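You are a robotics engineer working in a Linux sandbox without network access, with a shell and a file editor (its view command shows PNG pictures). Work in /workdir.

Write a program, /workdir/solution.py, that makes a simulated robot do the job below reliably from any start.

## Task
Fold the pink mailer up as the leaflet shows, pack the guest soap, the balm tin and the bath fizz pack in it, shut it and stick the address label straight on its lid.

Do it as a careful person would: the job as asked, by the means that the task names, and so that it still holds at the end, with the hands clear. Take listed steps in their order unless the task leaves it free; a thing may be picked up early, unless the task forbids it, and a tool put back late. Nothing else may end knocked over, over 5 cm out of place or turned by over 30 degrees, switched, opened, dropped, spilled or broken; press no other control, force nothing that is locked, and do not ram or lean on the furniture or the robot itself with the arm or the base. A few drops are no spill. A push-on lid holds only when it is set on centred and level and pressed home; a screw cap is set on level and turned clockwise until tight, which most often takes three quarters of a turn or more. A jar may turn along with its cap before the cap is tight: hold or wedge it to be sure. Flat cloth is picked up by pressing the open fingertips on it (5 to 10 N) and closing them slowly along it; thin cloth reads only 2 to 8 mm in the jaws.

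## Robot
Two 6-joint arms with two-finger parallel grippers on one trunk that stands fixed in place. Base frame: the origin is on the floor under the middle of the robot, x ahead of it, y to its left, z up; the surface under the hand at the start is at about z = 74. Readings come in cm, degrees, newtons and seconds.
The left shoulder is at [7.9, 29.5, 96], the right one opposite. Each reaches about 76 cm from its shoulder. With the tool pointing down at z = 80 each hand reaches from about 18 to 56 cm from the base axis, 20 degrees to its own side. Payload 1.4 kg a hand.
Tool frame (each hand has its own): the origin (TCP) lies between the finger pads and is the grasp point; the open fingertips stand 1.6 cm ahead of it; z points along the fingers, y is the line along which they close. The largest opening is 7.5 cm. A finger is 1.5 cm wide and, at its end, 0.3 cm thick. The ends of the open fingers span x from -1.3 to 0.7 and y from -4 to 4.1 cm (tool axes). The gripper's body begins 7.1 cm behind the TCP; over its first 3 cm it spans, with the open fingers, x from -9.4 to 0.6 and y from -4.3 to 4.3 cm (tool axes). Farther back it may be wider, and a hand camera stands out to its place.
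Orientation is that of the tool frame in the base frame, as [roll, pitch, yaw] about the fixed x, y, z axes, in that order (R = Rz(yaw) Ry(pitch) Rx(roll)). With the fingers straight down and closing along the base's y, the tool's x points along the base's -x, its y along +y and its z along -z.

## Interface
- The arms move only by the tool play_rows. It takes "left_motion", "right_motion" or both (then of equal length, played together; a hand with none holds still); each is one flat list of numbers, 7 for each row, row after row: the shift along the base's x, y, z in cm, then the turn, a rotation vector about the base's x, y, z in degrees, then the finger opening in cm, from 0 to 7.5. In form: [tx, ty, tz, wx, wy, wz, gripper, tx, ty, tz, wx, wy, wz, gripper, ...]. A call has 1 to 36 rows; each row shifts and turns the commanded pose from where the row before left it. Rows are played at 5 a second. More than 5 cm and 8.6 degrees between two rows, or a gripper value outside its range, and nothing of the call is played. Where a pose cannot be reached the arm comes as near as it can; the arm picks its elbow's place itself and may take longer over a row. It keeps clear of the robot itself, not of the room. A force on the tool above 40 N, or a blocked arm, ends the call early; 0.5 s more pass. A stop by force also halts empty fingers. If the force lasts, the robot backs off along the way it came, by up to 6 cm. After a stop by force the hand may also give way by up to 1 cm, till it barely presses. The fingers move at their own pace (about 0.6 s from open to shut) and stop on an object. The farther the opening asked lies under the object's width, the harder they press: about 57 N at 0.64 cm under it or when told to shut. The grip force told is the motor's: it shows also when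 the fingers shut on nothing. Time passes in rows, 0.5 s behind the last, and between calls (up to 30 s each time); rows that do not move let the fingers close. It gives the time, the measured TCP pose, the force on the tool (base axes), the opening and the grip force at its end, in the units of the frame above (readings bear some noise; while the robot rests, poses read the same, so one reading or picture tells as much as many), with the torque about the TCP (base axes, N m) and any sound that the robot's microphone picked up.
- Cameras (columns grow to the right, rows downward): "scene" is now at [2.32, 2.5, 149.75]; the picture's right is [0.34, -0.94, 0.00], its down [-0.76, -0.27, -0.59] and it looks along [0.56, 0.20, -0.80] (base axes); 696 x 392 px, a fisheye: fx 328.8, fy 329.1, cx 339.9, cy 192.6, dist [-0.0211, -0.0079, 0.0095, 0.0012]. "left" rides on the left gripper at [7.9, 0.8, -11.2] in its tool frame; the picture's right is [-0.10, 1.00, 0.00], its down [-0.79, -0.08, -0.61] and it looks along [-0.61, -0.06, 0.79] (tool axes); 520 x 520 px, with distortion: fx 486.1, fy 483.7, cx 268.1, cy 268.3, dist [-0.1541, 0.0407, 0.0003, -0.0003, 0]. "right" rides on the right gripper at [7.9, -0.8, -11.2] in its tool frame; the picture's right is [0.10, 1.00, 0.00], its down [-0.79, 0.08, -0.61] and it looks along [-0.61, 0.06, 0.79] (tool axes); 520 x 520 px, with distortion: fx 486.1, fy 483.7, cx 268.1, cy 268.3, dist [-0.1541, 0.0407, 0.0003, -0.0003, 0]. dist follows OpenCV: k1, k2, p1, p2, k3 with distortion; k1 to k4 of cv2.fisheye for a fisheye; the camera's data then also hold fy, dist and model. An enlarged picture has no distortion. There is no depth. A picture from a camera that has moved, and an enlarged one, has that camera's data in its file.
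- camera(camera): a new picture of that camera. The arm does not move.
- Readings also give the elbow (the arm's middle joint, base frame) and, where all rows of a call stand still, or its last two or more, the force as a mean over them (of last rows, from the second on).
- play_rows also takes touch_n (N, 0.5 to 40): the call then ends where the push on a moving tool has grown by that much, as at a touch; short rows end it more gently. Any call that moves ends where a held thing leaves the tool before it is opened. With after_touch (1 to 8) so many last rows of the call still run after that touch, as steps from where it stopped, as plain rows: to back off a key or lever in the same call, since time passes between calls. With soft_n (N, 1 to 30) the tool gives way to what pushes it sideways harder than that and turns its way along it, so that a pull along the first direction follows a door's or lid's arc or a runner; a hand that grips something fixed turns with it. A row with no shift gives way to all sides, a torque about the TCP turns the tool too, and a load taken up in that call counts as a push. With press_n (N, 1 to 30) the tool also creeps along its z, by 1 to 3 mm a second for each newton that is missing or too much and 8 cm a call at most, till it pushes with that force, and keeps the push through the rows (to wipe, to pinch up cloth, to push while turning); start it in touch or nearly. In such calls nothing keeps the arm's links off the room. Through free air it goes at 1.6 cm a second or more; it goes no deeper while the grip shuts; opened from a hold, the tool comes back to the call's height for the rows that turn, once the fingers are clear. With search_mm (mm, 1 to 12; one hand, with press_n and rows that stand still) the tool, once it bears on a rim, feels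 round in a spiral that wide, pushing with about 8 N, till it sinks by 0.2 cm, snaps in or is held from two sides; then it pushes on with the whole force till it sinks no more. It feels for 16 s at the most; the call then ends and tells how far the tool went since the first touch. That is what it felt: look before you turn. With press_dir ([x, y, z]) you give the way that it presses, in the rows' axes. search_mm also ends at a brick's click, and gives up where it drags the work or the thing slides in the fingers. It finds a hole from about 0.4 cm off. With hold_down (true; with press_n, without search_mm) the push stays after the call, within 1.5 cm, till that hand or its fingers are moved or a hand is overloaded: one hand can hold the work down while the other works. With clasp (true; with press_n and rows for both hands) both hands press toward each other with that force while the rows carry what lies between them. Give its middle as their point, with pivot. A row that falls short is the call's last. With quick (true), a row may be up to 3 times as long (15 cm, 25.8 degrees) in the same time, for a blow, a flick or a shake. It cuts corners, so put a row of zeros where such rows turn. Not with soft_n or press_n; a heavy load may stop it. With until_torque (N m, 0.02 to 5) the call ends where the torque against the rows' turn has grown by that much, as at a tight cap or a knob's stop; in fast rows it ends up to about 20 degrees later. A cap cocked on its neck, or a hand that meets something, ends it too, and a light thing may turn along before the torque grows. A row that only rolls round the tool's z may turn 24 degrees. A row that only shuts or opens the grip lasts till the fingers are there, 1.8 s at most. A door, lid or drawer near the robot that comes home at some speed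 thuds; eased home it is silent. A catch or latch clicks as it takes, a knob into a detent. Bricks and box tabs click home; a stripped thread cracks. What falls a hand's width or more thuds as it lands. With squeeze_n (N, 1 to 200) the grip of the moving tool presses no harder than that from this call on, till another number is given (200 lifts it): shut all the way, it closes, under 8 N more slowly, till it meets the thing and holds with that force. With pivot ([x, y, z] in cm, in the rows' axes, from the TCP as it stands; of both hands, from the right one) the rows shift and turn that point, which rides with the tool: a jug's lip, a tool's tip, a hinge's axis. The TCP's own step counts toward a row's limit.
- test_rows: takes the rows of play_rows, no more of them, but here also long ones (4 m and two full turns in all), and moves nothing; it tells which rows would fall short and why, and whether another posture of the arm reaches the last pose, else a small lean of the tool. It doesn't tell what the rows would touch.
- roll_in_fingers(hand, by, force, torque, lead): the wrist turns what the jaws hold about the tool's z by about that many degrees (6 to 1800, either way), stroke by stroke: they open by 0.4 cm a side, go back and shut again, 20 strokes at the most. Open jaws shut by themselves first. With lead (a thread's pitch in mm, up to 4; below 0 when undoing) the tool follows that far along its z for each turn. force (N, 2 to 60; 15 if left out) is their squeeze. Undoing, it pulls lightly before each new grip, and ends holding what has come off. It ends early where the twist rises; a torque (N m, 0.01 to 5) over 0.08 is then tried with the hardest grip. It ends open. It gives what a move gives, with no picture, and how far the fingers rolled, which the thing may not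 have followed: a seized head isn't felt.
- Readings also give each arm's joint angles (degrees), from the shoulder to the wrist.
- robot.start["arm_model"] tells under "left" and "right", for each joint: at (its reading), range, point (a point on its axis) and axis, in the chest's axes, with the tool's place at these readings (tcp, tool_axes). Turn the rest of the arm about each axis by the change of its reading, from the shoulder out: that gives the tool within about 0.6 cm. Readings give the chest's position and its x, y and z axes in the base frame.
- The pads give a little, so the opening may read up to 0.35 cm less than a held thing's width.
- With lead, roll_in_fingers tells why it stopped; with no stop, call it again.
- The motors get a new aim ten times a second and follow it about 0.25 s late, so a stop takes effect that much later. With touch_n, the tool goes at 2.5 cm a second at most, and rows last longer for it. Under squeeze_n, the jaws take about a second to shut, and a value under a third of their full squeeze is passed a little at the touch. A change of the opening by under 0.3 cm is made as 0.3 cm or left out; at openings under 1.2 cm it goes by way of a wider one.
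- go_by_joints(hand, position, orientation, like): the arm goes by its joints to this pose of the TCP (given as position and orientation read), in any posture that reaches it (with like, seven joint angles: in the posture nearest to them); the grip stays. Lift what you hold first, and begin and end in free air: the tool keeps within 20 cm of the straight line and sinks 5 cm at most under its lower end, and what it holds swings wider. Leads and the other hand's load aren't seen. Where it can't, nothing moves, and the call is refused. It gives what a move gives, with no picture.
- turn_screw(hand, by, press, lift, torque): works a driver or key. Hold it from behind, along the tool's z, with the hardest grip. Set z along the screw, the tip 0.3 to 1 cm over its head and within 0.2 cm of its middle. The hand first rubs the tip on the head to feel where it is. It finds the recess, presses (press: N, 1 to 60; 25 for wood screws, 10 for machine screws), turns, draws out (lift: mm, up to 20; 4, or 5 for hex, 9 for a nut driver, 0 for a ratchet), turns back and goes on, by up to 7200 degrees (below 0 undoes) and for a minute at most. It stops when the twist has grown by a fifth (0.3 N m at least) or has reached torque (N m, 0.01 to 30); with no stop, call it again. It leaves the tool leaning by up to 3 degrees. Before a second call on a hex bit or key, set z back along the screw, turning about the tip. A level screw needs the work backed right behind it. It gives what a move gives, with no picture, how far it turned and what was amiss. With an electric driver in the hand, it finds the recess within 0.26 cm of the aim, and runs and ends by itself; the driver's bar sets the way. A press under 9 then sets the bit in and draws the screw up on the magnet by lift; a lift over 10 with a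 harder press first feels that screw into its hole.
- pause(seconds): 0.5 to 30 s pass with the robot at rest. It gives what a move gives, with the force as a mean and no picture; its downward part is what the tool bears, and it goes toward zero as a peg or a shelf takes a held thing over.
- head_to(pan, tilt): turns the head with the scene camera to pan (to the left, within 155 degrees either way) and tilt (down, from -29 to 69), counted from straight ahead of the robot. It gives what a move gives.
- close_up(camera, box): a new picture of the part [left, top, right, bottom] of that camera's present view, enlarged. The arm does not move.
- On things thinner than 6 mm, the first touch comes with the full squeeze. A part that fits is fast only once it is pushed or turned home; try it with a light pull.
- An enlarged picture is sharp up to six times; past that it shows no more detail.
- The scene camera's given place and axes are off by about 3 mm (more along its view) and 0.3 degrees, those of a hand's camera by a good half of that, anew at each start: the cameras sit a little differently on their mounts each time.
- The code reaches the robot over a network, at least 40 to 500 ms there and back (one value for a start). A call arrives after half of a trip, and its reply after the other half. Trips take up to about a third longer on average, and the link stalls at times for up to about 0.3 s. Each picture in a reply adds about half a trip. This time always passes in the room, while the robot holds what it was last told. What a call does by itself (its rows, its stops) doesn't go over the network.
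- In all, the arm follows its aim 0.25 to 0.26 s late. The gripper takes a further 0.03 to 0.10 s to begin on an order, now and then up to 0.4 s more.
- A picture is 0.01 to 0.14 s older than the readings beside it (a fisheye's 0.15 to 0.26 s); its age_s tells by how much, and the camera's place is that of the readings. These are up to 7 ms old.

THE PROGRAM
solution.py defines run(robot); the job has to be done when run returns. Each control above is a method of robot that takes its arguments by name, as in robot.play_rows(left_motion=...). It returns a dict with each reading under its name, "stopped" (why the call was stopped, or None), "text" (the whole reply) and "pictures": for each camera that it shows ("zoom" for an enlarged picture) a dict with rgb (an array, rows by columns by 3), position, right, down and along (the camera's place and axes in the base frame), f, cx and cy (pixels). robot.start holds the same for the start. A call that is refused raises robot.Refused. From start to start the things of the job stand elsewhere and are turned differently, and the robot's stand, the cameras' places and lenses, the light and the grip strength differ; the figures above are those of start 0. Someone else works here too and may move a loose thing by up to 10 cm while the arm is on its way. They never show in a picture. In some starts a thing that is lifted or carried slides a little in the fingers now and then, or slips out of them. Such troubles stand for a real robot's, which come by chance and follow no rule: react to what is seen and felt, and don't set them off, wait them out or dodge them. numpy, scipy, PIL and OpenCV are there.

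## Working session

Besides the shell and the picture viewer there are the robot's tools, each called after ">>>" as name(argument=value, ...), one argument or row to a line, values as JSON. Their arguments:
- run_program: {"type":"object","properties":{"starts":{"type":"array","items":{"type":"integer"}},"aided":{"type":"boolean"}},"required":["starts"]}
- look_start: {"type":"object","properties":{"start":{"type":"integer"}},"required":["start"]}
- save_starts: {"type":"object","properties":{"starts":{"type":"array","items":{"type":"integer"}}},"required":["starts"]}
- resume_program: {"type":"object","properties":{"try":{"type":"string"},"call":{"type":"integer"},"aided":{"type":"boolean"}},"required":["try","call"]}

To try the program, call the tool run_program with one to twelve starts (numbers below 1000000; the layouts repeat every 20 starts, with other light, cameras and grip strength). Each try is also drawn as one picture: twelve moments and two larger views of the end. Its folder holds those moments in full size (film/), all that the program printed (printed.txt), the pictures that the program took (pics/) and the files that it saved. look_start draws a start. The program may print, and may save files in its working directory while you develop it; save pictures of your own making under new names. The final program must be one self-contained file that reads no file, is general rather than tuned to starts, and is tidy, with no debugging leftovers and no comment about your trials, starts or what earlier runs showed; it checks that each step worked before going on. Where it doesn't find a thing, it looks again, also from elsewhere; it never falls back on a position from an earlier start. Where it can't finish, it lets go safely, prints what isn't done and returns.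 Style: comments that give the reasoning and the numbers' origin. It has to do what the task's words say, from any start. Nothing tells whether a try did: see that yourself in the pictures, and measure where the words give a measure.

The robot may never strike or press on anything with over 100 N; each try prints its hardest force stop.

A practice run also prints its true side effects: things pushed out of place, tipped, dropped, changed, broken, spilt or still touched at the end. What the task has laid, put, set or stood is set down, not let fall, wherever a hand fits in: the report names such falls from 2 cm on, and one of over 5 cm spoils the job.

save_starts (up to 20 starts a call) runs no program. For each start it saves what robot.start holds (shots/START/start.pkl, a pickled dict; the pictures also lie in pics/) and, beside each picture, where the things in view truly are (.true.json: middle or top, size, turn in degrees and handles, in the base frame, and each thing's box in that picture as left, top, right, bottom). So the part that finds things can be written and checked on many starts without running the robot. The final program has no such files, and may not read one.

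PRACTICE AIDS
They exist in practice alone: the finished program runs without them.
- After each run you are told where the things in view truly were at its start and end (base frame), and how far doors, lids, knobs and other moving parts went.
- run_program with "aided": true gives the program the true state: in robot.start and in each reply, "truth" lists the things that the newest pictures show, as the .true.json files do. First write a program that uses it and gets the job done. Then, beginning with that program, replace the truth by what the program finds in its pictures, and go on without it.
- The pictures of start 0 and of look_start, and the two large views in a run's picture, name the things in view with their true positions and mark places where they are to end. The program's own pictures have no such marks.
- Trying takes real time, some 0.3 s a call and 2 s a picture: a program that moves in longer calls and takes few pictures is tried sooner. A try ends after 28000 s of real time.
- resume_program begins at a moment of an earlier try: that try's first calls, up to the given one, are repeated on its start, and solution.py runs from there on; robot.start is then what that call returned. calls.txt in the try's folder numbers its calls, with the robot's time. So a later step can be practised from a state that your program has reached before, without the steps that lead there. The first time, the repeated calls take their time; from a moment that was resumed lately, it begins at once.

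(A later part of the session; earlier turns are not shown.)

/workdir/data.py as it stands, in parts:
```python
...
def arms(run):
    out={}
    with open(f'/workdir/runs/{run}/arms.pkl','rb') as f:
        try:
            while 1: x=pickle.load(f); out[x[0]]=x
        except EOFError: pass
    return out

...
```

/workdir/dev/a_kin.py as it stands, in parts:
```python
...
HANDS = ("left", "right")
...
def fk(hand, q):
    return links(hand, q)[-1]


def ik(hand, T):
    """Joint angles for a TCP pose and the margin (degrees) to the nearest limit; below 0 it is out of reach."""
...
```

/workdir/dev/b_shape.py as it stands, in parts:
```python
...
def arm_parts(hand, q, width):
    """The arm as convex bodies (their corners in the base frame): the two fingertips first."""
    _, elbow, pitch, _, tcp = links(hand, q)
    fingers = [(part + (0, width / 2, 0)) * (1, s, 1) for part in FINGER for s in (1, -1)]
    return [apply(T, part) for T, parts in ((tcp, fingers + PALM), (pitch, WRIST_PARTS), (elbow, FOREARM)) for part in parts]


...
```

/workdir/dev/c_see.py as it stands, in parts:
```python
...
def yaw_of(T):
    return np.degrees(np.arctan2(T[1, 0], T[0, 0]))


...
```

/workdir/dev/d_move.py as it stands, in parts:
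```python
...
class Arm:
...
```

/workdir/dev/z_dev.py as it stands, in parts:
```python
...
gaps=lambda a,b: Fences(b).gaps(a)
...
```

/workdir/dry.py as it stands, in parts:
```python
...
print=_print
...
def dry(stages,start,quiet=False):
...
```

>>> run_program(
  starts=[2,6,11,13,17,19],
  aided=true,
)

```text
start 2: the program ran to its end; ended at 1260 s after 612 calls; force stops 0; side effects: child tee was pushed out of place; picture: runs/112_start2/film.png
truly, at the start (base frame, cm): pink mailer middle [45.6, -5.5, 74.2], turned -87.0 degrees; guest soap middle [43.8, 33.9, 75.9], turned -94.0 degrees; pink mailer inside top [46.0, -5.5, 74.3], turned -87.0 degrees; balm tin middle [51.6, 33.3, 75.8], turned -94.0 degrees; bath fizz pack middle [59.4, 32.7, 76.0], turned -94.0 degrees; address label middle [48.0, -34.3, 81.5], turned -65.0 degrees; label feeder middle [51.4, -32.7, 77.7], turned -65.0 degrees; pink mailer right inner wall middle [46.6, -22.9, 74.2], turned to -0.0 degrees (shut 90.0, open 0.0); pink mailer right front ear middle [38.1, -16.9, 74.2], turned to 0.0 degrees (shut 90.0, open 0.0); pink mailer right wall top middle [46.5, -20.0, 74.2], turned to -0.0 degrees (shut 90.0, open 0.0); pink mailer right outer wall middle [46.3, -17.0, 74.2], turned to 0.0 degrees (shut 90.0, open 0.0); gift board middle [51.6, 33.3, 74.4], turned -94.0 degrees; pink mailer right back ear middle [54.4, -16.0, 74.2], turned to -0.0 degrees (shut 90.0, open 0.0); pink mailer front wall middle [37.3, -6.0, 74.2], turned to 0.1 degrees (shut 90.0, open 0.0)
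truly, at the end (base frame, cm): pink mailer middle [41.7, 0.6, 74.1], turned -95.0 degrees; pink mailer inside top [42.1, 0.6, 74.3], turned -95.0 degrees; address label middle [48.0, -34.3, 81.5], turned -65.0 degrees; label feeder middle [51.4, -32.7, 77.7], turned -65.0 degrees; pink mailer left inner wall middle [43.1, 16.9, 76.6], turned to 5.4 degrees (shut 90.0, open 0.0); pink mailer left front ear middle [38.3, 11.5, 76.7], turned to 34.2 degrees (shut 90.0, open 0.0); pink mailer left wall top middle [42.9, 15.0, 74.4], turned to 43.0 degrees (shut 90.0, open 0.0); pink mailer right lid wing middle [47.1, -9.5, 85.0], turned to -0.0 degrees (shut 90.0, open 0.0)
truly, parts that move: pink mailer right inner wall turns from 90 (shut) to 0 (open) degrees: -0 at the start, -0.4 to 99.9 on the way, 96.5 at the end; pink mailer right front ear turns from 90 (shut) to 0 (open) degrees: 0 at the start, -62.5 to 162.7 on the way, 89.5 at the end; pink mailer right wall top turns from 90 (shut) to 0 (open) degrees: -0 at the start, -0.5 to 93 on the way, 82.6 at the end; pink mailer right outer wall turns from 90 (shut) to 0 (open) degrees: 0 at the start, -1.5 to 90.5 on the way, 89.5 at the end; pink mailer right back ear turns from 90 (shut) to 0 (open) degrees: -0 at the start, -0 to 171.4 on the way, 89.5 at the end; pink mailer front wall turns from 90 (shut) to 0 (open) degrees: 0.1 at the start, 0.1 to 155.9 on the way, 89.1 at the end; pink mailer left front ear turns from 90 (shut) to 0 (open) degrees: 0.3 at the start, -62.5 to 167.8 on the way, 34.2 at the end; pink mailer back wall turns from 90 (shut) to 0 (open) degrees: 0.3 at the start, 0 to 87.3 on the way, 87.3 at the end

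start 6: the program ran to its end; ended at 808 s after 290 calls; force stops 0; side effects: none; picture: runs/112_start6/film.png
truly, at the start (base frame, cm): pink mailer middle [23.5, 8.1, 74.1], turned -57.0 degrees; guest soap middle [22.4, 47.4, 75.9], turned -150.0 degrees; pink mailer inside top [23.8, 8.3, 74.3], turned -57.0 degrees; balm tin middle [26.3, 40.7, 75.8], turned -150.0 degrees; bath fizz pack middle [30.3, 34.0, 76.0], turned -150.0 degrees; address label middle [23.6, -27.4, 81.5], turned -115.0 degrees; pink mailer right outer wall middle [29.8, -1.6, 74.1], turned to -0.0 degrees (shut 90.0, open 0.0); pink mailer right wall top middle [31.4, -4.1, 74.1], turned to 0.0 degrees (shut 90.0, open 0.0); pink mailer right front ear middle [22.6, -5.6, 74.1], turned to -0.0 degrees (shut 90.0, open 0.0); pink mailer right back ear middle [36.3, 3.3, 74.1], turned to 0.0 degrees (shut 90.0, open 0.0); pink mailer front wall middle [16.6, 3.5, 74.1], turned to 0.0 degrees (shut 90.0, open 0.0); pink mailer right inner wall middle [33.0, -6.6, 74.1], turned to 0.0 degrees (shut 90.0, open 0.0); pink mailer back wall middle [30.5, 12.6, 74.1], turned to -0.0 degrees (shut 90.0, open 0.0); pink mailer left lid wing middle [32.2, 25.1, 74.1], turned to 0.0 degrees (shut 90.0, open 0.0); pink mailer left back ear middle [24.4, 21.7, 74.1], turned to 0.0 degrees (shut 90.0, open 0.0); gift board middle [26.3, 40.7, 74.4], turned -150.0 degrees
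truly, at the end (base frame, cm): pink mailer middle [30.8, 2.5, 74.1], turned -85.0 degrees; pink mailer inside top [31.2, 2.5, 74.3], turned -85.0 degrees; label feeder middle [27.0, -29.0, 77.7], turned -115.0 degrees; pink mailer left inner wall middle [29.3, 19.8, 74.2], turned to 0.3 degrees (shut 90.0, open 0.0); pink mailer left wall top middle [29.5, 16.9, 74.2], turned to -0.3 degrees (shut 90.0, open 0.0); pink mailer right inner wall middle [32.4, -14.9, 74.2], turned to 0.1 degrees (shut 90.0, open 0.0); mailer leaflet middle [59.8, 34.4, 87.3], turned -75.0 degrees; pink mailer left outer wall middle [29.8, 13.9, 74.2], turned to 0.0 degrees (shut 90.0, open 0.0); pink mailer left front ear middle [21.7, 12.7, 74.2], turned to 0.0 degrees (shut 90.0, open 0.0); pink mailer left back ear middle [38.0, 14.0, 74.9], turned to 16.8 degrees (shut 90.0, open 0.0); pink mailer right wall top middle [32.1, -11.9, 74.2], turned to 0.1 degrees (shut 90.0, open 0.0); folded blue t-shirt middle [61.7, -37.5, 77.1], turned -89.0 degrees; pink mailer right front ear middle [23.7, -9.2, 74.2], turned to 0.0 degrees (shut 90.0, open 0.0); pink mailer right outer wall middle [31.9, -9.0, 74.2], turned to 0.0 degrees (shut 90.0, open 0.0); folded blue t-shirt middle [62.7, -37.1, 75.0], turned -91.0 degrees
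truly, parts that move: pink mailer right outer wall turns from 90 (shut) to 0 (open) degrees: -0 at the start, -0 to -0 on the way, 0 at the end; pink mailer right wall top turns from 90 (shut) to 0 (open) degrees: 0 at the start, -0.1 to 0.2 on the way, 0.1 at the end; pink mailer right front ear turns from 90 (shut) to 0 (open) degrees: -0 at the start, -0 to -0 on the way, 0 at the end; pink mailer right back ear turns from 90 (shut) to 0 (open) degrees: 0 at the start, 0 to 0 on the way, 0 at the end; pink mailer front wall turns from 90 (shut) to 0 (open) degrees: 0 at the start, 0 to 0 on the way, 0 at the end; pink mailer right inner wall turns from 90 (shut) to 0 (open) degrees: 0 at the start, 0 to 0.1 on the way, 0.1 at the end; pink mailer back wall turns from 90 (shut) to 0 (open) degrees: -0 at the start, -0 to -0 on the way, 0 at the end; pink mailer left lid wing turns from 90 (shut) to 0 (open) degrees: 0 at the start, 0 to 0.1 on the way, 0.1 at the end

start 11: the program ran to its end; ended at 858 s after 432 calls; force stops 0; side effects: none; picture: runs/112_start11/film.png
truly, at the start (base frame, cm): pink mailer middle [33.3, 1.5, 74.1], turned -95.0 degrees; guest soap middle [45.3, 34.4, 75.9], turned -127.0 degrees; pink mailer inside top [33.7, 1.5, 74.3], turned -95.0 degrees; balm tin middle [51.6, 29.7, 75.8], turned -127.0 degrees; bath fizz pack middle [57.8, 25.0, 76.0], turned -127.0 degrees; address label middle [50.7, -42.9, 81.5], turned -78.0 degrees; pink mailer right outer wall middle [32.3, -9.9, 74.1], turned to -0.0 degrees (shut 90.0, open 0.0); pink mailer right wall top middle [32.1, -12.9, 74.1], turned to 0.0 degrees (shut 90.0, open 0.0); pink mailer right inner wall middle [31.8, -15.8, 74.1], turned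 to 0.0 degrees (shut 90.0, open 0.0); pink mailer right front ear middle [24.2, -8.7, 74.1], turned to -0.0 degrees (shut 90.0, open 0.0); pink mailer right back ear middle [40.5, -10.1, 74.1], turned to 0.0 degrees (shut 90.0, open 0.0); pink mailer front wall middle [25.1, 2.3, 74.1], turned to -0.0 degrees (shut 90.0, open 0.0); pink mailer back wall middle [41.6, 0.8, 74.1], turned to -0.0 degrees (shut 90.0, open 0.0); pink mailer right lid wing middle [49.0, -9.5, 74.1], turned to 0.0 degrees (shut 90.0, open 0.0); pink mailer lid middle [49.7, 0.1, 74.1], turned to -0.0 degrees (shut 90.0, open 0.0); pink mailer left outer wall middle [34.3, 13.0, 74.1], turned to -0.0 degrees (shut 90.0, open 0.0)
truly, at the end (base frame, cm): pink mailer middle [49.6, 0.9, 74.1], turned -90.0 degrees; address label middle [49.4, -1.5, 79.5], turned -91.0 degrees; label feeder middle [54.5, -42.2, 77.7], turned -78.0 degrees
truly, parts that move: pink mailer right outer wall turns from 90 (shut) to 0 (open) degrees: -0 at the start, -1.9 to 90.5 on the way, 89.5 at the end; pink mailer right wall top turns from 90 (shut) to 0 (open) degrees: 0 at the start, 0 to 98.4 on the way, 82.3 at the end; pink mailer right inner wall turns from 90 (shut) to 0 (open) degrees: 0 at the start, 0 to 109.9 on the way, 96.9 at the end; pink mailer right front ear turns from 90 (shut) to 0 (open) degrees: -0 at the start, -17.9 to 171.7 on the way, 89.5 at the end; pink mailer right back ear turns from 90 (shut) to 0 (open) degrees: 0 at the start, 0 to 171.3 on the way, 89.5 at the end; pink mailer front wall turns from 90 (shut) to 0 (open) degrees: -0 at the start, -0 to 142.7 on the way, 89.2 at the end; pink mailer back wall turns from 90 (shut) to 0 (open) degrees: -0 at the start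, -0 to 91.4 on the way, 91.3 at the end; pink mailer right lid wing turns from 90 (shut) to 0 (open) degrees: 0 at the start, 0 to 152 on the way, 88.8 at the end

start 13: the program ran to its end; ended at 630 s after 272 calls; force stops 0; side effects: gift box is still touched; gift box right side is still touched; gift box right inner is still touched; picture: runs/112_start13/film.png
truly, at the start (base frame, cm): pink mailer middle [45.2, -1.7, 74.1], turned -135.0 degrees; guest soap middle [36.7, 27.8, 75.9], turned -78.0 degrees; pink mailer inside top [45.5, -2.0, 74.3], turned -135.0 degrees; balm tin middle [44.3, 29.5, 75.8], turned -78.0 degrees; bath fizz pack middle [51.9, 31.2, 76.0], turned -78.0 degrees; address label middle [44.4, -39.2, 81.5], turned -105.0 degrees; gift board middle [44.3, 29.5, 74.4], turned -78.0 degrees; pink mailer left front ear middle [47.2, 11.8, 74.1], turned to -0.0 degrees (shut 90.0, open 0.0); pink mailer front wall middle [39.3, 4.1, 74.1], turned to 0.0 degrees (shut 90.0, open 0.0); pink mailer right front ear middle [31.7, -3.7, 74.1], turned to -0.0 degrees (shut 90.0, open 0.0); pink mailer right inner wall middle [32.9, -14.0, 74.1], turned to 0.0 degrees (shut 90.0, open 0.0); pink mailer right wall top middle [35.0, -12.0, 74.1], turned to 0.0 degrees (shut 90.0, open 0.0); pink mailer left outer wall middle [53.3, 6.4, 74.1], turned to -0.0 degrees (shut 90.0, open 0.0); pink mailer right outer wall middle [37.1, -9.9, 74.1], turned to -0.0 degrees (shut 90.0, open 0.0); pink mailer left wall top middle [55.4, 8.6, 74.1], turned to 0.0 degrees (shut 90.0, open 0.0); pink mailer left inner wall middle [57.5, 10.6, 74.1], turned to 0.0 degrees (shut 90.0, open 0.0)
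truly, at the end (base frame, cm): pink mailer middle [41.5, -0.8, 74.1], turned -92.0 degrees; pink mailer inside top [41.9, -0.8, 74.3], turned -92.0 degrees; pink mailer right outer wall middle [41.2, -9.6, 76.8], turned to 90.0 degrees (shut 90.0, open 0.0); pink mailer right inner wall middle [41.2, -8.9, 76.9], turned to 99.5 degrees (shut 90.0, open 0.0); pink mailer right front ear middle [38.1, -9.1, 76.6], turned to 89.6 degrees (shut 90.0, open 0.0); pink mailer right wall top middle [41.2, -9.2, 79.5], turned to 81.0 degrees (shut 90.0, open 0.0); pink mailer left back ear middle [45.0, 7.6, 76.7], turned to 89.4 degrees (shut 90.0, open 0.0); pink mailer left outer wall middle [41.9, 10.7, 74.2], turned to 0.8 degrees (shut 90.0, open 0.0); pink mailer left front ear middle [38.5, 8.8, 76.6], turned to 67.1 degrees (shut 90.0, open 0.0); pink mailer right back ear middle [44.4, -9.4, 76.7], turned to 89.6 degrees (shut 90.0, open 0.0); pink mailer left wall top middle [42.0, 13.7, 74.2], turned to -0.0 degrees (shut 90.0, open 0.0); pink mailer left inner wall middle [42.1, 16.7, 74.3], turned to 0.0 degrees (shut 90.0, open 0.0); pink mailer front wall middle [35.9, -0.5, 76.8], turned to 91.4 degrees (shut 90.0, open 0.0); pink mailer back wall middle [47.1, -1.0, 76.8], turned to 90.3 degrees (shut 90.0, open 0.0); pink mailer left lid wing middle [47.5, 8.7, 85.1], turned to 0.0 degrees (shut 90.0, open 0.0); pink mailer right lid wing middle [46.8, -10.6, 85.1], turned to 0.0 degrees (shut 90.0, open 0.0)
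truly, parts that move: pink mailer left front ear turns from 90 (shut) to 0 (open) degrees: -0 at the start, -35.6 to 167.9 on the way, 67.1 at the end; pink mailer front wall turns from 90 (shut) to 0 (open) degrees: 0 at the start, 0 to 148.6 on the way, 91.4 at the end; pink mailer right front ear turns from 90 (shut) to 0 (open) degrees: -0 at the start, -35.6 to 165.2 on the way, 89.6 at the end; pink mailer right inner wall turns from 90 (shut) to 0 (open) degrees: 0 at the start, 0 to 111 on the way, 99.5 at the end; pink mailer right wall top turns from 90 (shut) to 0 (open) degrees: 0 at the start, -0.1 to 98.6 on the way, 81 at the end; pink mailer left outer wall turns from 90 (shut) to 0 (open) degrees: -0 at the start, -0 to 7 on the way, 0.8 at the end; pink mailer right outer wall turns from 90 (shut) to 0 (open) degrees: -0 at the start, -1.9 to 90.5 on the way, 90 at the end; pink mailer left wall top turns from 90 (shut) to 0 (open) degrees: 0 at the start, -0.1 to 0.1 on the way, -0 at the end

start 17: the program ran to its end; ended at 798 s after 383 calls; force stops 0; side effects: none; picture: runs/112_start17/film.png
truly, at the start (base frame, cm): pink mailer middle [35.4, -3.0, 74.1], turned -102.0 degrees; guest soap middle [37.2, 29.3, 75.9], turned -81.0 degrees; pink mailer inside top [35.8, -3.1, 74.3], turned -102.0 degrees; balm tin middle [44.9, 30.6, 75.8], turned -81.0 degrees; bath fizz pack middle [52.6, 31.8, 76.0], turned -81.0 degrees; address label middle [41.2, -44.3, 81.5], turned -120.0 degrees; pink mailer right front ear middle [25.2, -12.1, 74.1], turned to -0.0 degrees (shut 90.0, open 0.0); pink mailer front wall middle [27.4, -1.3, 74.1], turned to 0.0 degrees (shut 90.0, open 0.0); pink mailer right outer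 wall middle [33.1, -14.3, 74.1], turned to -0.0 degrees (shut 90.0, open 0.0); pink mailer right wall top middle [32.5, -17.2, 74.1], turned to 0.0 degrees (shut 90.0, open 0.0); pink mailer left inner wall middle [39.0, 14.0, 74.1], turned to 0.0 degrees (shut 90.0, open 0.0); pink mailer right inner wall middle [31.9, -20.1, 74.1], turned to 0.0 degrees (shut 90.0, open 0.0); gift board middle [44.9, 30.6, 74.4], turned -81.0 degrees; pink mailer left wall top middle [38.4, 11.1, 74.1], turned to 0.0 degrees (shut 90.0, open 0.0); pink mailer left front ear middle [29.7, 9.4, 74.1], turned to -0.0 degrees (shut 90.0, open 0.0); pink mailer left outer wall middle [37.8, 8.2, 74.1], turned to -0.0 degrees (shut 90.0, open 0.0)
truly, at the end (base frame, cm): pink mailer middle [49.6, 1.3, 74.1], turned -88.0 degrees; address label middle [49.5, -0.6, 79.4], turned -89.0 degrees; label feeder middle [44.5, -46.1, 77.7], turned -120.0 degrees
truly, parts that move: pink mailer right front ear turns from 90 (shut) to 0 (open) degrees: -0 at the start, -27.4 to 170.4 on the way, 89.5 at the end; pink mailer front wall turns from 90 (shut) to 0 (open) degrees: 0 at the start, 0 to 146.1 on the way, 89.2 at the end; pink mailer right outer wall turns from 90 (shut) to 0 (open) degrees: -0 at the start, -1.1 to 90.5 on the way, 89.5 at the end; pink mailer right wall top turns from 90 (shut) to 0 (open) degrees: 0 at the start, -0.2 to 98.5 on the way, 83.3 at the end; pink mailer left inner wall turns from 90 (shut) to 0 (open) degrees: 0 at the start, -0.2 to 105.5 on the way, 97.5 at the end; pink mailer right inner wall turns from 90 (shut) to 0 (open) degrees: 0 at the start, -0.1 to 98.4 on the way, 95.8 at the end; pink mailer left wall top turns from 90 (shut) to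 0 (open) degrees: 0 at the start, -0.3 to 98.4 on the way, 81.6 at the end; pink mailer left front ear turns from 90 (shut) to 0 (open) degrees: -0 at the start, -27.4 to 171.8 on the way, 89.5 at the end

start 19: the program ran to its end; ended at 555 s after 244 calls; force stops 0; side effects: gift box is still touched; gift box right side is still touched; gift box right inner is still touched; gift box left front ear is still touched; picture: runs/112_start19/film.png
truly, at the start (base frame, cm): pink mailer middle [41.0, -3.1, 74.1], turned -110.0 degrees; guest soap middle [62.8, 35.9, 75.9], turned 119.0 degrees; pink mailer inside top [41.4, -3.2, 74.3], turned -110.0 degrees; balm tin middle [55.9, 32.2, 75.8], turned 119.0 degrees; bath fizz pack middle [49.1, 28.4, 76.0], turned 119.0 degrees; address label middle [44.6, -40.4, 81.5], turned -69.0 degrees; label feeder middle [48.2, -39.1, 77.7], turned -69.0 degrees; pink mailer right inner wall middle [35.1, -19.4, 74.1], turned to 0.0 degrees (shut 90.0, open 0.0); pink mailer right wall top middle [36.1, -16.7, 74.1], turned to 0.0 degrees (shut 90.0, open 0.0); pink mailer right outer wall middle [37.1, -13.9, 74.1], turned to -0.0 degrees (shut 90.0, open 0.0); pink mailer right back ear middle [44.9, -16.2, 74.1], turned to 0.0 degrees (shut 90.0, open 0.0); pink mailer right front ear middle [29.6, -10.6, 74.1], turned to -0.0 degrees (shut 90.0, open 0.0); pink mailer right lid wing middle [53.3, -17.7, 74.1], turned to 0.0 degrees (shut 90.0, open 0.0)
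truly, at the end (base frame, cm): pink mailer middle [40.3, 1.0, 74.1], turned -94.0 degrees; pink mailer inside top [40.7, 1.0, 74.3], turned -94.0 degrees; pink mailer right inner wall middle [39.7, -7.2, 76.9], turned to 95.7 degrees (shut 90.0, open 0.0); pink mailer right outer wall middle [39.7, -7.8, 76.8], turned to 90.0 degrees (shut 90.0, open 0.0); pink mailer right wall top middle [39.7, -7.5, 79.5], turned to 84.8 degrees (shut 90.0, open 0.0); pink mailer right back ear middle [43.0, -7.7, 76.8], turned to 89.6 degrees (shut 90.0, open 0.0); pink mailer left outer wall middle [41.1, 12.5, 74.2], turned to 0.6 degrees (shut 90.0, open 0.0); pink mailer right front ear middle [36.6, -7.3, 76.6], turned to 89.6 degrees (shut 90.0, open 0.0); pink mailer left back ear middle [44.2, 9.2, 76.8], turned to 91.3 degrees (shut 90.0, open 0.0); pink mailer left front ear middle [36.7, 11.9, 76.6], turned to 30.8 degrees (shut 90.0, open 0.0); pink mailer left wall top middle [41.3, 15.4, 74.2], turned to -0.0 degrees (shut 90.0, open 0.0); pink mailer left inner wall middle [41.5, 18.4, 74.2], turned to 0.1 degrees (shut 90.0, open 0.0); pink mailer right lid wing middle [45.9, -9.0, 85.0], turned to 0.0 degrees (shut 90.0, open 0.0); pink mailer back wall middle [46.1, 0.6, 76.8], turned to 87.1 degrees (shut 90.0, open 0.0); pink mailer front wall middle [34.7, 1.4, 76.8], turned to 91.4 degrees (shut 90.0, open 0.0); pink mailer left lid wing middle [47.2, 10.2, 85.0], turned to 0.0 degrees (shut 90.0, open 0.0)
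truly, parts that move: pink mailer right inner wall turns from 90 (shut) to 0 (open) degrees: 0 at the start, 0 to 110.2 on the way, 95.7 at the end; pink mailer right wall top turns from 90 (shut) to 0 (open) degrees: 0 at the start, -0.1 to 98.2 on the way, 84.8 at the end; pink mailer right outer wall turns from 90 (shut) to 0 (open) degrees: -0 at the start, -1.9 to 90.5 on the way, 90 at the end; pink mailer right back ear turns from 90 (shut) to 0 (open) degrees: 0 at the start, 0 to 167.2 on the way, 89.6 at the end; pink mailer right front ear turns from 90 (shut) to 0 (open) degrees: -0 at the start, -27.9 to 166.1 on the way, 89.6 at the end; pink mailer right lid wing turns from 90 (shut) to 0 (open) degrees: 0 at the start, 0 to 0 on the way, 0 at the end; pink mailer left front ear turns from 90 (shut) to 0 (open) degrees: -0 at the start, -27.9 to 171.2 on the way, 30.8 at the end; pink mailer front wall turns from 90 (shut) to 0 (open) degrees: 0 at the start, 0 to 146.7 on the way, 91.4 at the end
```

```bash
cd /workdir; ./S 112 | cut -c1-260
```

```text
#### 112_start11 <prepare 42> <back_ears 84 LBe88 RBe88> <front 151 B33 F76 LFe87 RFe88> 
  Mishap while trying to roll the right wall: the tabs did not click.
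  Mishap while trying to roll the right wall: the tabs did not click.
  SEE 209 [-0.1  0.1  0.3] right inner:108>100
  Mishap while trying to roll the left wall: the tabs did not click.
  Mishap while trying to roll the left wall: the tabs did not click.
  SEE 264 [-0.1  0.  -0.2] left inner:108>100
 <walls 271 B88 F88> 
  route left 14.0 -0.8
 <pack_all 319> 
  SEE 332 [-1.1  0.2  1.1]
  SEE 345 [-0.6  0.1  0.6]
  SEE 354 [-0.8  0.3  0.6]
  SEE 372 [ 0.1 -0.1  0.3] right wing:56>61
 <wings 384 Lw83 Rw83> 
  SEE 392 [-1.1  0.1 -0.7] tuck:106>115
  SEE 396 [0.1 0.1 0.3] lid:7>14 tuck:119>127
  lid 90
 <lid 405 Lw89 Lid91 Rw89 flap88> <label 431>
#### 112_start13 <prepare 42> <back_ears 120 LBe89 RBe89> 
  SEE 136 [ 0.   0.1 -0.3] back:37>32
 <front 196 B39 F78 LFe86 RFe85> 
  Mishap while trying to roll the right wall: the side wall is not in the fingers.
  Mishap while trying to roll the right wall: the tabs did not click.
  !! 265 ['right hand out of reach, approached as far as the arm can: row 3 (row 3: the arm would meet the other arm; short by 3.2 cm and 6.0 degrees)']
  Mishap while trying to roll the side walls: a move ended early: the arm would meet the other arm.
  !! 267 ['left hand out of reach, approached as far as the arm can: row 4 (row 4: the arm would meet the other arm; short by 2.0 cm and 1.0 degrees)']
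  <run_path>.Failed: a move ended early: the arm would meet the other arm side work hold_wall go move play run walls until attempt back_off leave go move play

#### 112_start17 <prepare 42> <back_ears 94 LBe88 RBe89> <front 161 B34 F76 LFe88 RFe87> 
  Mishap while trying to roll the right wall: the side wall is not in the fingers.
 <walls 233 B88 F88> <pack_all 281> <wings 333 Lw84 Rw84> 
  SEE 342 [0.2 0.2 0.6] tuck:108>19
  SEE 346 [0.1 0.3 0.6] tuck:133>25
  lid 87
 <lid 355 Lw89 Lid91 flap88> <label 382>
#### 112_start19 <prepare 43> <back_ears 113 LBe91 RBe88> <front 179 B33 F77 LFe88 RFe86> 
  Mishap while trying to roll the right wall: the tabs did not click.
  !! 227 ['the right forearm leant on something, up to 7 N']
  !! 228 ['the right forearm leant on something, up to 8 N']
  !! 235 ['the right forearm leant on something, up to 9 N']
  !! 236 ['the right forearm leant on something, up to 7 N']
  !! 237 ['right hand out of reach, approached as far as the arm can: row 1 (row 1: the arm would meet the other arm; short by 0.7 cm and 1.0 degrees)']
  Mishap while trying to roll the side walls: a move ended early: the arm would meet the other arm.
  !! 239 ['left hand out of reach, approached as far as the arm can: row 4 (row 4: the arm would meet the other arm; short by 1.0 cm and 1.0 degrees)']
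  <run_path>.Failed: a move ended early: the arm would meet the other arm side work hold_wall go move play run walls until attempt back_off leave go move play

#### 112_start2 <prepare 42> <back_ears 112 LBe90 RBe89> 
  SEE 128 [-0.1  0.  -0.4] back:38>31
 <front 180 B34 F77 LFe87 RFe84> 
  Mishap while trying to roll the left wall: the side wall is not in the fingers.
  SEE 239 [-0.6 -0.1 -0.4]
  Mishap while trying to roll the left wall: the side wall is not in the fingers.
  SEE 257 [-0.6 -0.  -1.4] front:89>94
  Mishap while trying to roll the left wall: the side wall is not in the fingers.
  SEE 275 [-0.6  0.  -0.9]
  Mishap while trying to roll the left wall: the side wall is not in the fingers.
  Mishap while trying to roll the left wall: the side wall is not in the fingers.
  SEE 311 [-0.6 -0.  -0.6]
  Mishap while trying to roll the side walls: could not roll the left wall.
  SEE 314 [-0.2 -0.1  0.4] left front ear:34>86 left outer:0>11 left top:39>2 left inner:5>32
  Mishap while trying to roll the left wall: the side wall is not in the fingers.
  Mishap while trying to roll the left wall: the side wall is not in the fingers.
  Mishap while trying to roll the left wall: the side wall is not in the fingers.
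  Mishap while trying to roll the left wall: the side wall is not in the fingers.
  Mishap while trying to roll the left wall: the side wall is not in the fingers.
  Mishap while trying to roll the side walls: could not roll the left wall.
  SEE 413 [-0.3 -0.1  0.6] left front ear:34>86 left top:41>-1 left inner:5>38
  Mishap while trying to roll the left wall: the side wall is not in the fingers.
  Mishap while trying to roll the left wall: the side wall is not in the fingers.
  Mishap while trying to roll the left wall: the side wall is not in the fingers.
  Mishap while trying to roll the left wall: the side wall is not in the fingers.
  Mishap while trying to roll the left wall: the side wall is not in the fingers.
  Mishap while trying to roll the side walls: could not roll the left wall.
  SEE 512 [-0.3  0.  -0.1] left front ear:34>86 left top:42>0 left inner:6>40
  Mishap while trying to roll the left wall: the side wall is not in the fingers.
  Mishap while trying to roll the left wall: the side wall is not in the fingers.
  Mishap while trying to roll the left wall: the side wall is not in the fingers.
  Mishap while trying to roll the left wall: the side wall is not in the fingers.
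  Mishap while trying to roll the left wall: the side wall is not in the fingers.
  Mishap while trying to roll the side walls: could not roll the left wall.
  SEE 610 [-0.3  0.   0.1] left front ear:34>86 left top:43>0 left inner:5>42
  <run_path>.Failed: could not roll the side walls walls until

#### 112_start6 <prepare 40> 
  SEE 51 [ 0.6  0.4 -1.9]
  Mishap while trying to fold the left back ear: could not lay the mailer out.
  Mishap while trying to fold the left back ear: could not lay the mailer out.
  Mishap while trying to fold the left back ear: could not lay the mailer out.
  <run_path>.Failed: could not fold the left back ear back_ears until
```

```bash
cd /workdir; ./P 112_start19 180 244 5 380 2; grep -n "best\|nominal" runs/112_start19/log.txt | cut -c1-200
```

```text
180 r[-1.1 -3. 7.7] e[-0.2 -0. 0.1] f[0.6 0.1 0.1] w0.0/44 box[-0.4 0.3 0.1] -1/0
181 @ 218 box[-0.4 0.2 0.1] -1/0
182 r[-1.4 -3.8 -0.1] e[-0.4 -0.2 -0.4] f[ -0. -0.8 -19.9] w0.0/44
183 l[-5.6 4.3 4.4] e[0.4 0.3 0.4] f[ 6.3 -4.2 -7.4] w0.0/39 box[-0.4 0.1 0.1] -1/0 F=92
184 l[-7.8 7.7 10.5] e[ 0.7 -0.3 0.5] f[-0.8 0.3 -0.8] w0.0/39 box[-0.4 0.1 0.1] -1/0 F=87
185 r[-0.9 -3. 9.9] e[0.5 0.3 0.7] f[ 0.2 0.5 -2. ] w0.0/44
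186 l[-12.4 46.3 22.1] e[-0.1 0. -0.3] f[ 0.3 -0. 1.4] w0.0/39 r[-13.2 -45.9 22.7] e[ 0. -0.1 0.3] f[-0.1 0.3 -3. ] w0.0/44 box[-0.4 0.1 0.1] -1/0
187 @ 225 box[-0.4 0.2 0.1] -1/0
188 l[5.3 8.8 8.3] e[-0.5 0.3 0.1] f[ 0.5 -0.1 3.6] w3.5/0 box[-0.4 0.2 0.1] -1/0
189 @ 227 box[-0.4 0.2 0.1] -0/0
190 l[5.4 8.6 4. ] e[-0.1 0.1 0.2] f[ 0.3 -0.1 1.9] w3.5/0 box[-0.4 0.2 0.1] -0/0
191 l[5.4 8.6 4. ] e[-0.1 0.1 0.2] f[ 0.4 -0.1 2. ] w0.2/57 box[-0.4 0.2 0.2] -0/0 LBe=90
192 l[5.3 8.8 3.1] e[-0.2 0. -0.1] f[-0.3 -0.1 2.1] w0.2/57 box[1.9 0.9 0.7] -6/5 B=83 LBe=95
193 l[1.6 8.8 3.4] e[-0.1 0.2 0.1] f[-0.7 0.2 -7.7] w0.2/57 box[-1.3 0.9 0.1] -5/0 B=85
194 @ 232 box[-0.3 0.2 0.1] -0/0
195 l[2.2 7.7 3.3] e[-0.2 0.1 -0. ] f[ -1.1 0.4 -10.1] w0.2/57 box[ 0.5 -0.2 0.3] 2/1 LBe=97
196 @ 234 box[-0.4 0.2 0.3] -1/1
197 r[ -0.7 -21.9 2.2] e[-0.4 0.1 -0.3] f[-1.4 -1.8 4.6] w0.0/44 box[-0.4 0.2 0.3] -1/1
198 l[1.6 8.7 3.3] e[-0.2 0.3 -0.1] f[ 0.6 -0.1 -13.1] w0.2/57 box[-0.4 0.3 1.3] -1/8 Lo=8
199 r[ -0.5 -19.4 1. ] e[-0.2 -1.1 -0.7] f[ 3.5 5.3 -5.8] w0.0/43 box[-0.4 0.3 1.3] -1/7
200 l[1.6 8.2 3.2] e[-0.1 0.2 -0.1] f[ -0.5 0.1 -11.3] w0.2/57 r[ -0.3 -18.8 1.2] e[-0. -0.8 -0.5] f[ 1.2 4.2 -1.4] w0.0/44 box[-0.4 0.3 0.2] -1/0 Ri=7 Ro=11 Rt=8
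201 r[ 0.1 -18.2 2.4] e[ 0.4 -0.9 0.2] f[ 2.4 4.9 -2.7] w0.0/44 box[-0.3 0.1 0.1] 0/0 Ri=14 Rt=15
202 r[ 0.4 -15.2 5.2] e[0.7 0.3 1. ] f[ 0.4 1.8 -0.1] w0.0/44 box[-0.3 0.1 0.1] 0/0 Ri=12 Ro=21 Rt=40
203 r[ 0.3 -12.3 7.7] e[0.6 0.2 0.9] f[ 1.4 2.1 -3. ] w2.0/0 box[-0.3 0.2 0.2] 0/0 Ri=7 Ro=55 Rt=28
204 r[-0.1 -9.2 8.6] e[0.2 0.4 0.8] f[ 2.3 3.2 -4.6] w4.0/0 box[-0.5 0.3 0.1] -1/0 RFe=88 Ro=76
205 r[-0.4 -6.5 8.3] e[-0.1 0.3 0.5] f[ 1.7 2.8 -4.1] w5.0/0 box[-0.5 0.3 0.1] -1/0 RBe=90 RFe=90 Ri=8 Ro=90 Rt=34
206 r[-0.3 -5.2 6.4] e[-0. -0.3 0.1] f[ 2.5 4. -6.8] w5.0/0 box[-0.5 0.3 0.1] -1/0 Ri=13 Rt=65
207 r[-0.6 -4.6 4.2] e[-0.3 0.1 0.2] f[ 2.5 1.7 -5.9] w4.5/1 box[-0.5 0.3 0.1] -1/0 Ri=11 Rt=97
208 r[-0.3 -5.9 2.4] e[-0. 0.1 0.4] f[ 0.8 -0.1 -3.6] w2.8/2 box[-0.5 0.3 0.1] -2/0 Ri=50
209 r[-0.3 -6. 1.9] e[-0. 0.2 0.1] f[ 0.2 -0.6 -2.2] w2.9/1 box[-0.5 0.3 0.1] -2/0 Ri=53
210 r[-0.3 -8. 2. ] e[0. 0.5 0.1] f[-0.7 -1. 2.1] w2.0/10 box[-0.5 0.4 0.2] -2/0 Ri=73 Rt=90
211 r[-0.7 -8.1 1.2] e[-0.4 0.4 0.2] f[ 0.4 -0.4 -16.8] w2.0/14 box[-0.5 0.4 0.1] -2/0
212 r[-0.9 -8.4 0.5] e[-0.6 0.1 -0.5] f[ -0.4 -0.8 -15.1] w0.9/41 box[-0.5 0.4 0.1] -2/0 Ri=110 Rt=71
213 r[-0.2 -7.9 7.3] e[0.2 0.5 0.5] f[-0.2 -0.3 0.9] w2.5/0 box[-0.6 0.4 0.2] -2/0 RBe=88 RFe=86 Ri=60 Ro=51 Rt=55
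214 r[-3.5 -8. 6.6] e[-0.2 0.1 0.1] f[ 0.6 -0.1 -1.2] w0.0/44 box[-0.6 0.4 0.1] -2/0
215 r[-4.5 -8.5 5.4] e[-0.6 -0.3 -0.2] f[ 0.7 0.1 -8.1] w0.0/44 box[-0.6 0.4 0.1] -2/0 Ri=63 Rt=58
216 r[-4.6 -8.5 5.3] e[-0.1 -0. -0.1] f[ 0.1 -0.2 -15.6] w0.0/44
217 r[-4.7 -8.5 5.2] e[-0.1 -0. -0.1] f[ 0.1 -0.3 -23.7] w0.0/44
218 r[-5.1 -8.7 4.7] e[-0.4 -0.2 -0.5] f[ -0.1 -0.7 -29.2] w0.0/44 box[-0.6 0.4 0.1] -2/0
219 r[-4.4 -8.4 7.3] e[0.1 0.4 0.5] f[ 0.9 -0.1 -3.8] w0.0/44 box[-0.6 0.4 0.1] -2/0 Ri=60 Rt=55
220 r[-14.1 -47. 22.7] e[ 0.1 -0.1 0.4] f[-0.4 0.2 -3.3] w0.0/44 box[-0.6 0.4 0.1] -2/0
221 @ 261 box[-0.2 -0. 0.1] 0/0
222 r[ -0.8 -12.1 5.6] e[-0.5 -0.1 -0.2] f[ 0. -0.9 1.9] w5.0/0 box[-0.2 -0. 0.1] 0/0
223 r[ -0.6 -10.1 6. ] e[-0.3 0.4 0.1] f[ 1.2 1.1 -0.4] w5.0/0
224 r[-0.4 -6.9 6.7] e[-0.1 0.4 0.3] f[-0.5 -0.3 1.1] w5.3/0 box[-0.2 -0. 0.1] 0/0 Ro=62
225 r[-0.5 -5.3 5.2] e[-0.2 -0.5 -0.5] f[ 0.9 2.6 -2.2] w5.0/1 box[-0.2 0.1 0.1] -1/0 Ro=75
226 r[-0.6 -5.5 2.6] e[-0.3 -0.2 -0.2] f[ 0.4 0.1 -2.3] w3.8/0 box[-0.2 0.1 0.1] -1/0 RFe=89 Ri=76 Ro=85 Rt=65
   !! 227 ['the right forearm leant on something, up to 7 N']
227 r[-0.5 -6.4 1.8] e[-0.2 -0.2 -0. ] f[-2.3 -1.2 3.8] w2.9/0 box[-0.1 -0. 0.2] 0/0 Ri=84 Ro=88 Rt=71
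   !! 228 ['the right forearm leant on something, up to 8 N']
228 r[-0.5 -8.7 2.1] e[-0.2 -0.2 0.2] f[0. 0.2 0.3] w0.9/11 box[-0.1 0.1 0.1] 0/0 Ri=110 Ro=90
   !! 229 ['heard: click, click']
229 r[-0.9 -8.8 0. ] e[-0.6 -0.3 -1. ] f[ -1.2 -0.9 -14.2] w0.9/12 box[-0.2 0.1 0.1] 0/0 Ri=97 Rt=84
230 r[-0.9 -8.8 0.1] e[-0.6 -0.3 -0.9] f[ -1.2 -0.8 -14.1] w0.8/57
231 r[-0. -8.6 6.9] e[0.4 0.2 0.5] f[ 0.2 0.6 -0.8] w2.5/0 box[-0.2 0.1 0.2] 0/0
232 r[-11.9 -47.9 22.8] e[ 0.2 -0. 0.4] f[-0.9 -0.3 -4.2] w2.5/0 box[-0.1 0.1 0.2] 0/0 F=88
233 @ 274 box[-0.2 0.2 0.2] 0/0
234 r[-0.2 -8.6 7. ] e[-0.6 -0.1 -0.4] f[ 2. 0.5 -1.3] w3.4/0 box[-0.2 0.2 0.2] 0/0
   !! 235 ['the right forearm leant on something, up to 9 N']
235 r[ 1.5 -7.4 2.8] e[1.1 1.1 1.3] f[ 0.6 0. -3.1] w3.4/0 box[-0.2 0.2 0.2] -1/0
   !! 236 ['the right forearm leant on something, up to 7 N']
236 r[ 1.6 -8.5 2.5] e[ 1.2 -0. 1.1] f[ 0.8 1.4 -4.9] w0.9/57 box[-0.2 0.2 0.1] -1/0 Rt=85
   !! 237 ['right hand out of reach, approached as far as the arm can: row 1 (row 1: the arm would meet the other arm; short by 0.7 cm and 1.0 degrees)']
237 r[ 1. -8.4 3.8] e[1. 0. 1.] f[ 1.3 1.3 -16.5] w0.9/57
   !! 239 ['left hand out of reach, approached as far as the arm can: row 4 (row 4: the arm would meet the other arm; short by 1.0 cm and 1.0 degrees)']
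239 l[0.4 9.3 1. ] e[-1.9 1.2 -6.8] f[-9.3 1.3 11.9] w7.5/0 box[-0.4 0.3 0.2] 0/0 LBe=91 LFe=34
241 @fail 285 box[-0.4 0.3 0.1] 0/0 LFe=31
```

View /workdir/pics/m.png

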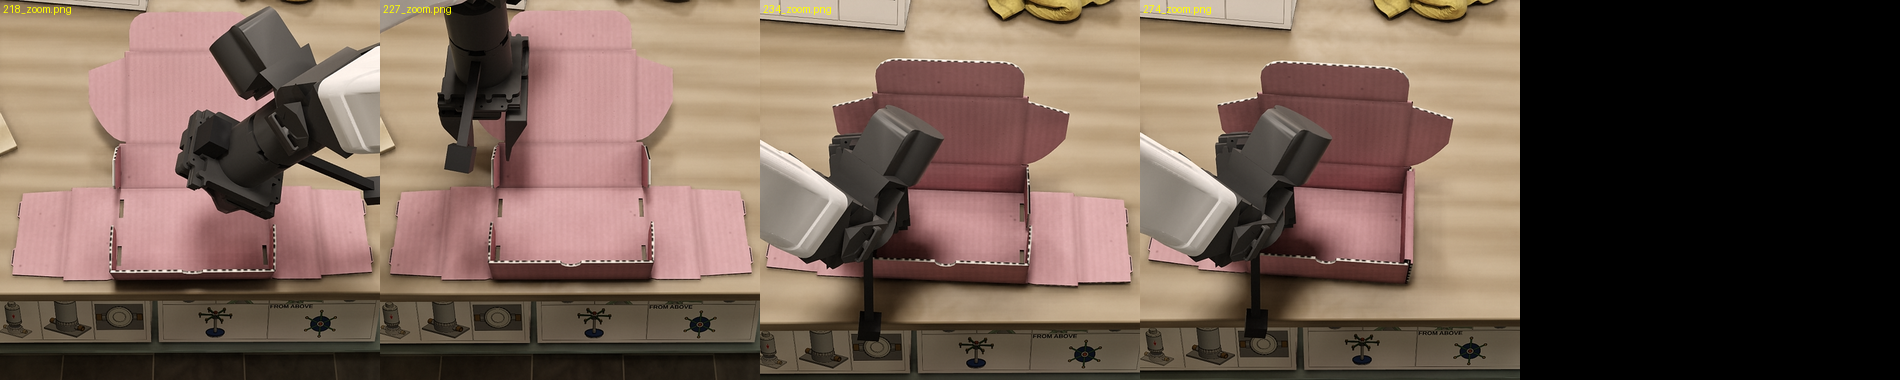

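```bash
cd /workdir; cat > /tmp/hg.py <<'E'
exec(open('/workdir/dry.py').read().split("CK=None")[0])
def load(run):
    f=open(f'runs/{run}/arms.pkl','rb'); out={}
    while True:
        try: d=pickle.load(f)
        except EOFError: return out
        out[d[0]]=d
def G(d):
    A={}
    for h in HANDS: A[h]=Arm.__new__(Arm); A[h].__dict__.update(d[1][h])
    r=[]
    for f in (lambda a:a.parts, lambda a:a.aimed_parts, lambda a:arm_parts(a.hand,ik(a.hand,a.sent)[0],a.grip)):
        g=gaps(f(A['left']),f(A['right'])); r.append((round(float(g.min()),1),*[int(i) for i in np.unravel_index(g.argmin(),g.shape)]))
    return r,A
if __name__=='__main__':
  for run,calls in (('112_start19',range(225,238)),('112_start13',range(259,266))):
    D=load(run)
    for n in calls:
        if n in D: r,A=G(D[n]); print(run,n,r,A['left'].q.round(),A['right'].q.round(),D[n][2][:2,3].round(1),round(yaw_of(D[n][2])))
  for run in sorted(glob.glob('runs/10[67]_*')+glob.glob('runs/112_*')):
    D=load(run[5:]); R=[(G(d)[0],n) for n,d in D.items() if min(fk(h,d[1][h]['q'])[2,3] for h in HANDS)<90 and max(fk(h,d[1][h]['q'])[2,3] for h in HANDS)<95]
    print(run[5:],*[min(((r[k],n) for r,n in R)) for k in (0,2)])
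E
python3 /tmp/hg.py; grep -l "leant" runs/10*/log.txt runs/11*/log.txt | head -20
```

```text
112_start19 225 [(6.1, 11, 11), (4.6, 11, 4), (4.4, 11, 4)] [-39.  33. 124. -14.  29. -33.] [ 32.  21. 135. -17.  -5.  42.] [40.6  0.8] -4
112_start19 226 [(0.3, 11, 11), (1.9, 11, 11), (1.2, 11, 11)] [-39.  33. 124. -14.  29. -33.] [ 39.  28. 124.  -4. -18.  40.] [40.6  0.8] -4
112_start19 227 [(-1.4, 11, 11), (0.0, 11, 11), (-0.6, 11, 11)] [-39.  33. 124. -14.  29. -33.] [ 40.  31. 120.   2. -23.  39.] [40.6  0.8] -4
112_start19 228 [(-1.0, 11, 11), (0.9, 11, 11), (1.4, 11, 11)] [-39.  33. 124. -14.  29. -33.] [ 40.  30. 121.   2. -24.  38.] [40.6  0.8] -4
112_start19 229 [(-0.8, 11, 11), (0.9, 11, 11), (0.8, 11, 11)] [-39.  33. 124. -14.  29. -33.] [ 40.  31. 121.   0. -24.  38.] [40.6  0.8] -4
112_start19 230 [(-0.8, 11, 11), (0.9, 11, 11), (0.6, 11, 11)] [-39.  33. 124. -14.  29. -33.] [ 40.  31. 121.   0. -24.  38.] [40.6  0.8] -4
112_start19 231 [(1.2, 11, 11), (2.6, 11, 6), (2.1, 11, 6)] [-39.  33. 124. -14.  29. -33.] [ 40.  23. 119.  13. -23.  38.] [40.6  0.8] -4
112_start19 232 [(39.8, 15, 15), (39.0, 15, 15), (38.7, 15, 15)] [-39.  33. 124. -14.  29. -33.] [-40.   4. 100.  76.   0.  -0.] [40.6  0.8] -4
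112_start19 234 [(0.8, 11, 11), (2.4, 11, 6), (2.3, 11, 6)] [-39.  33. 124. -14.  29. -33.] [ 40.  21. 120.   9. -26.  38.] [40.7  0.7] -4
112_start19 235 [(-1.4, 11, 11), (0.1, 11, 11), (-0.6, 11, 11)] [-39.  33. 124. -14.  29. -33.] [ 40.  31. 124.  -4. -26.  38.] [40.7  0.7] -4
112_start19 236 [(-1.1, 11, 11), (0.1, 11, 11), (-0.6, 11, 11)] [-39.  33. 124. -14.  29. -33.] [ 40.  31. 124.  -4. -26.  38.] [40.7  0.7] -4
112_start19 237 [(-1.2, 11, 11), (0.1, 11, 11), (0.3, 11, 11)] [-39.  33. 124. -14.  29. -33.] [ 40.  31. 124.  -4. -26.  38.] [40.7  0.7] -4
112_start13 259 [(2.1, 11, 11), (2.0, 11, 6), (1.5, 11, 6)] [-40.  34. 118.  -6.  28. -35.] [ 36.  21. 119.  13. -20.  33.] [41.4 -1.3] -2
112_start13 260 [(39.2, 15, 15), (38.2, 15, 15), (37.9, 15, 15)] [-40.  34. 118.  -6.  28. -35.] [-40.   4. 100.  76.   0.  -0.] [41.4 -1.3] -2
112_start13 262 [(1.3, 11, 11), (1.8, 11, 6), (1.0, 11, 6)] [-40.  34. 118.  -6.  28. -35.] [ 37.  20. 123.   6. -23.  33.] [41.4 -1.3] -3
112_start13 263 [(-0.5, 11, 11), (0.6, 11, 11), (-0.1, 11, 11)] [-40.  34. 118.  -6.  28. -35.] [ 37.  30. 126.  -7. -23.  33.] [41.4 -1.3] -3
112_start13 264 [(-0.6, 11, 11), (0.6, 11, 11), (-0.1, 11, 11)] [-40.  34. 118.  -6.  28. -35.] [ 37.  30. 126.  -7. -23.  33.] [41.4 -1.3] -3
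112_start13 265 [(-0.5, 11, 11), (-0.4, 11, 11), (-0.5, 11, 11)] [-40.  34. 118.  -6.  28. -35.] [ 37.  30. 126.  -7. -23.  33.] [41.4 -1.3] -3
106_start0 ((0.1, 11, 11), 208) ((0.5, 11, 11), 180)
106_start10 ((0.5, 11, 11), 206) ((0.1, 11, 11), 206)
106_start12 ((1.8, 11, 11), 239) ((1.2, 12, 5), 121)
106_start13 ((0.7, 11, 11), 271) ((0.1, 11, 4), 222)
106_start17 ((0.5, 11, 11), 191) ((0.2, 11, 11), 180)
106_start4 ((0.0, 11, 11), 250) ((1.7, 11, 11), 253)
106_start7 ((-0.9, 11, 11), 197) ((0.7, 11, 11), 197)
107_start0 ((0.7, 4, 11), 167) ((-2.8, 11, 11), 183)
107_start13 ((1.6, 11, 11), 209) ((-0.0, 11, 11), 209)
107_start14 ((1.4, 11, 11), 246) ((-0.2, 11, 11), 210)
107_start16 ((0.2, 11, 11), 182) ((0.6, 11, 11), 182)
107_start17 ((1.1, 4, 11), 176) ((-1.1, 11, 11), 192)
107_start18 ((-0.7, 4, 11), 194) ((0.2, 4, 11), 194)
107_start4 ((0.5, 11, 11), 221) ((0.4, 3, 0), 361)
112_start11 ((-0.1, 11, 11), 218) ((0.4, 11, 11), 218)
112_start13 ((-0.8, 11, 11), 255) ((-0.6, 11, 4), 229)
112_start17 ((-0.2, 11, 11), 200) ((-0.6, 11, 11), 200)
112_start19 ((-1.4, 11, 11), 227) ((-0.6, 11, 11), 227)
112_start2 ((-0.9, 11, 11), 217) ((1.3, 11, 11), 219)
112_start6 ((6.4, 6, 5), 56) ((7.5, 6, 5), 56)
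runs/101_start5/log.txt
runs/101_start9/log.txt
runs/107_start18/log.txt
runs/112_start19/log.txt
```

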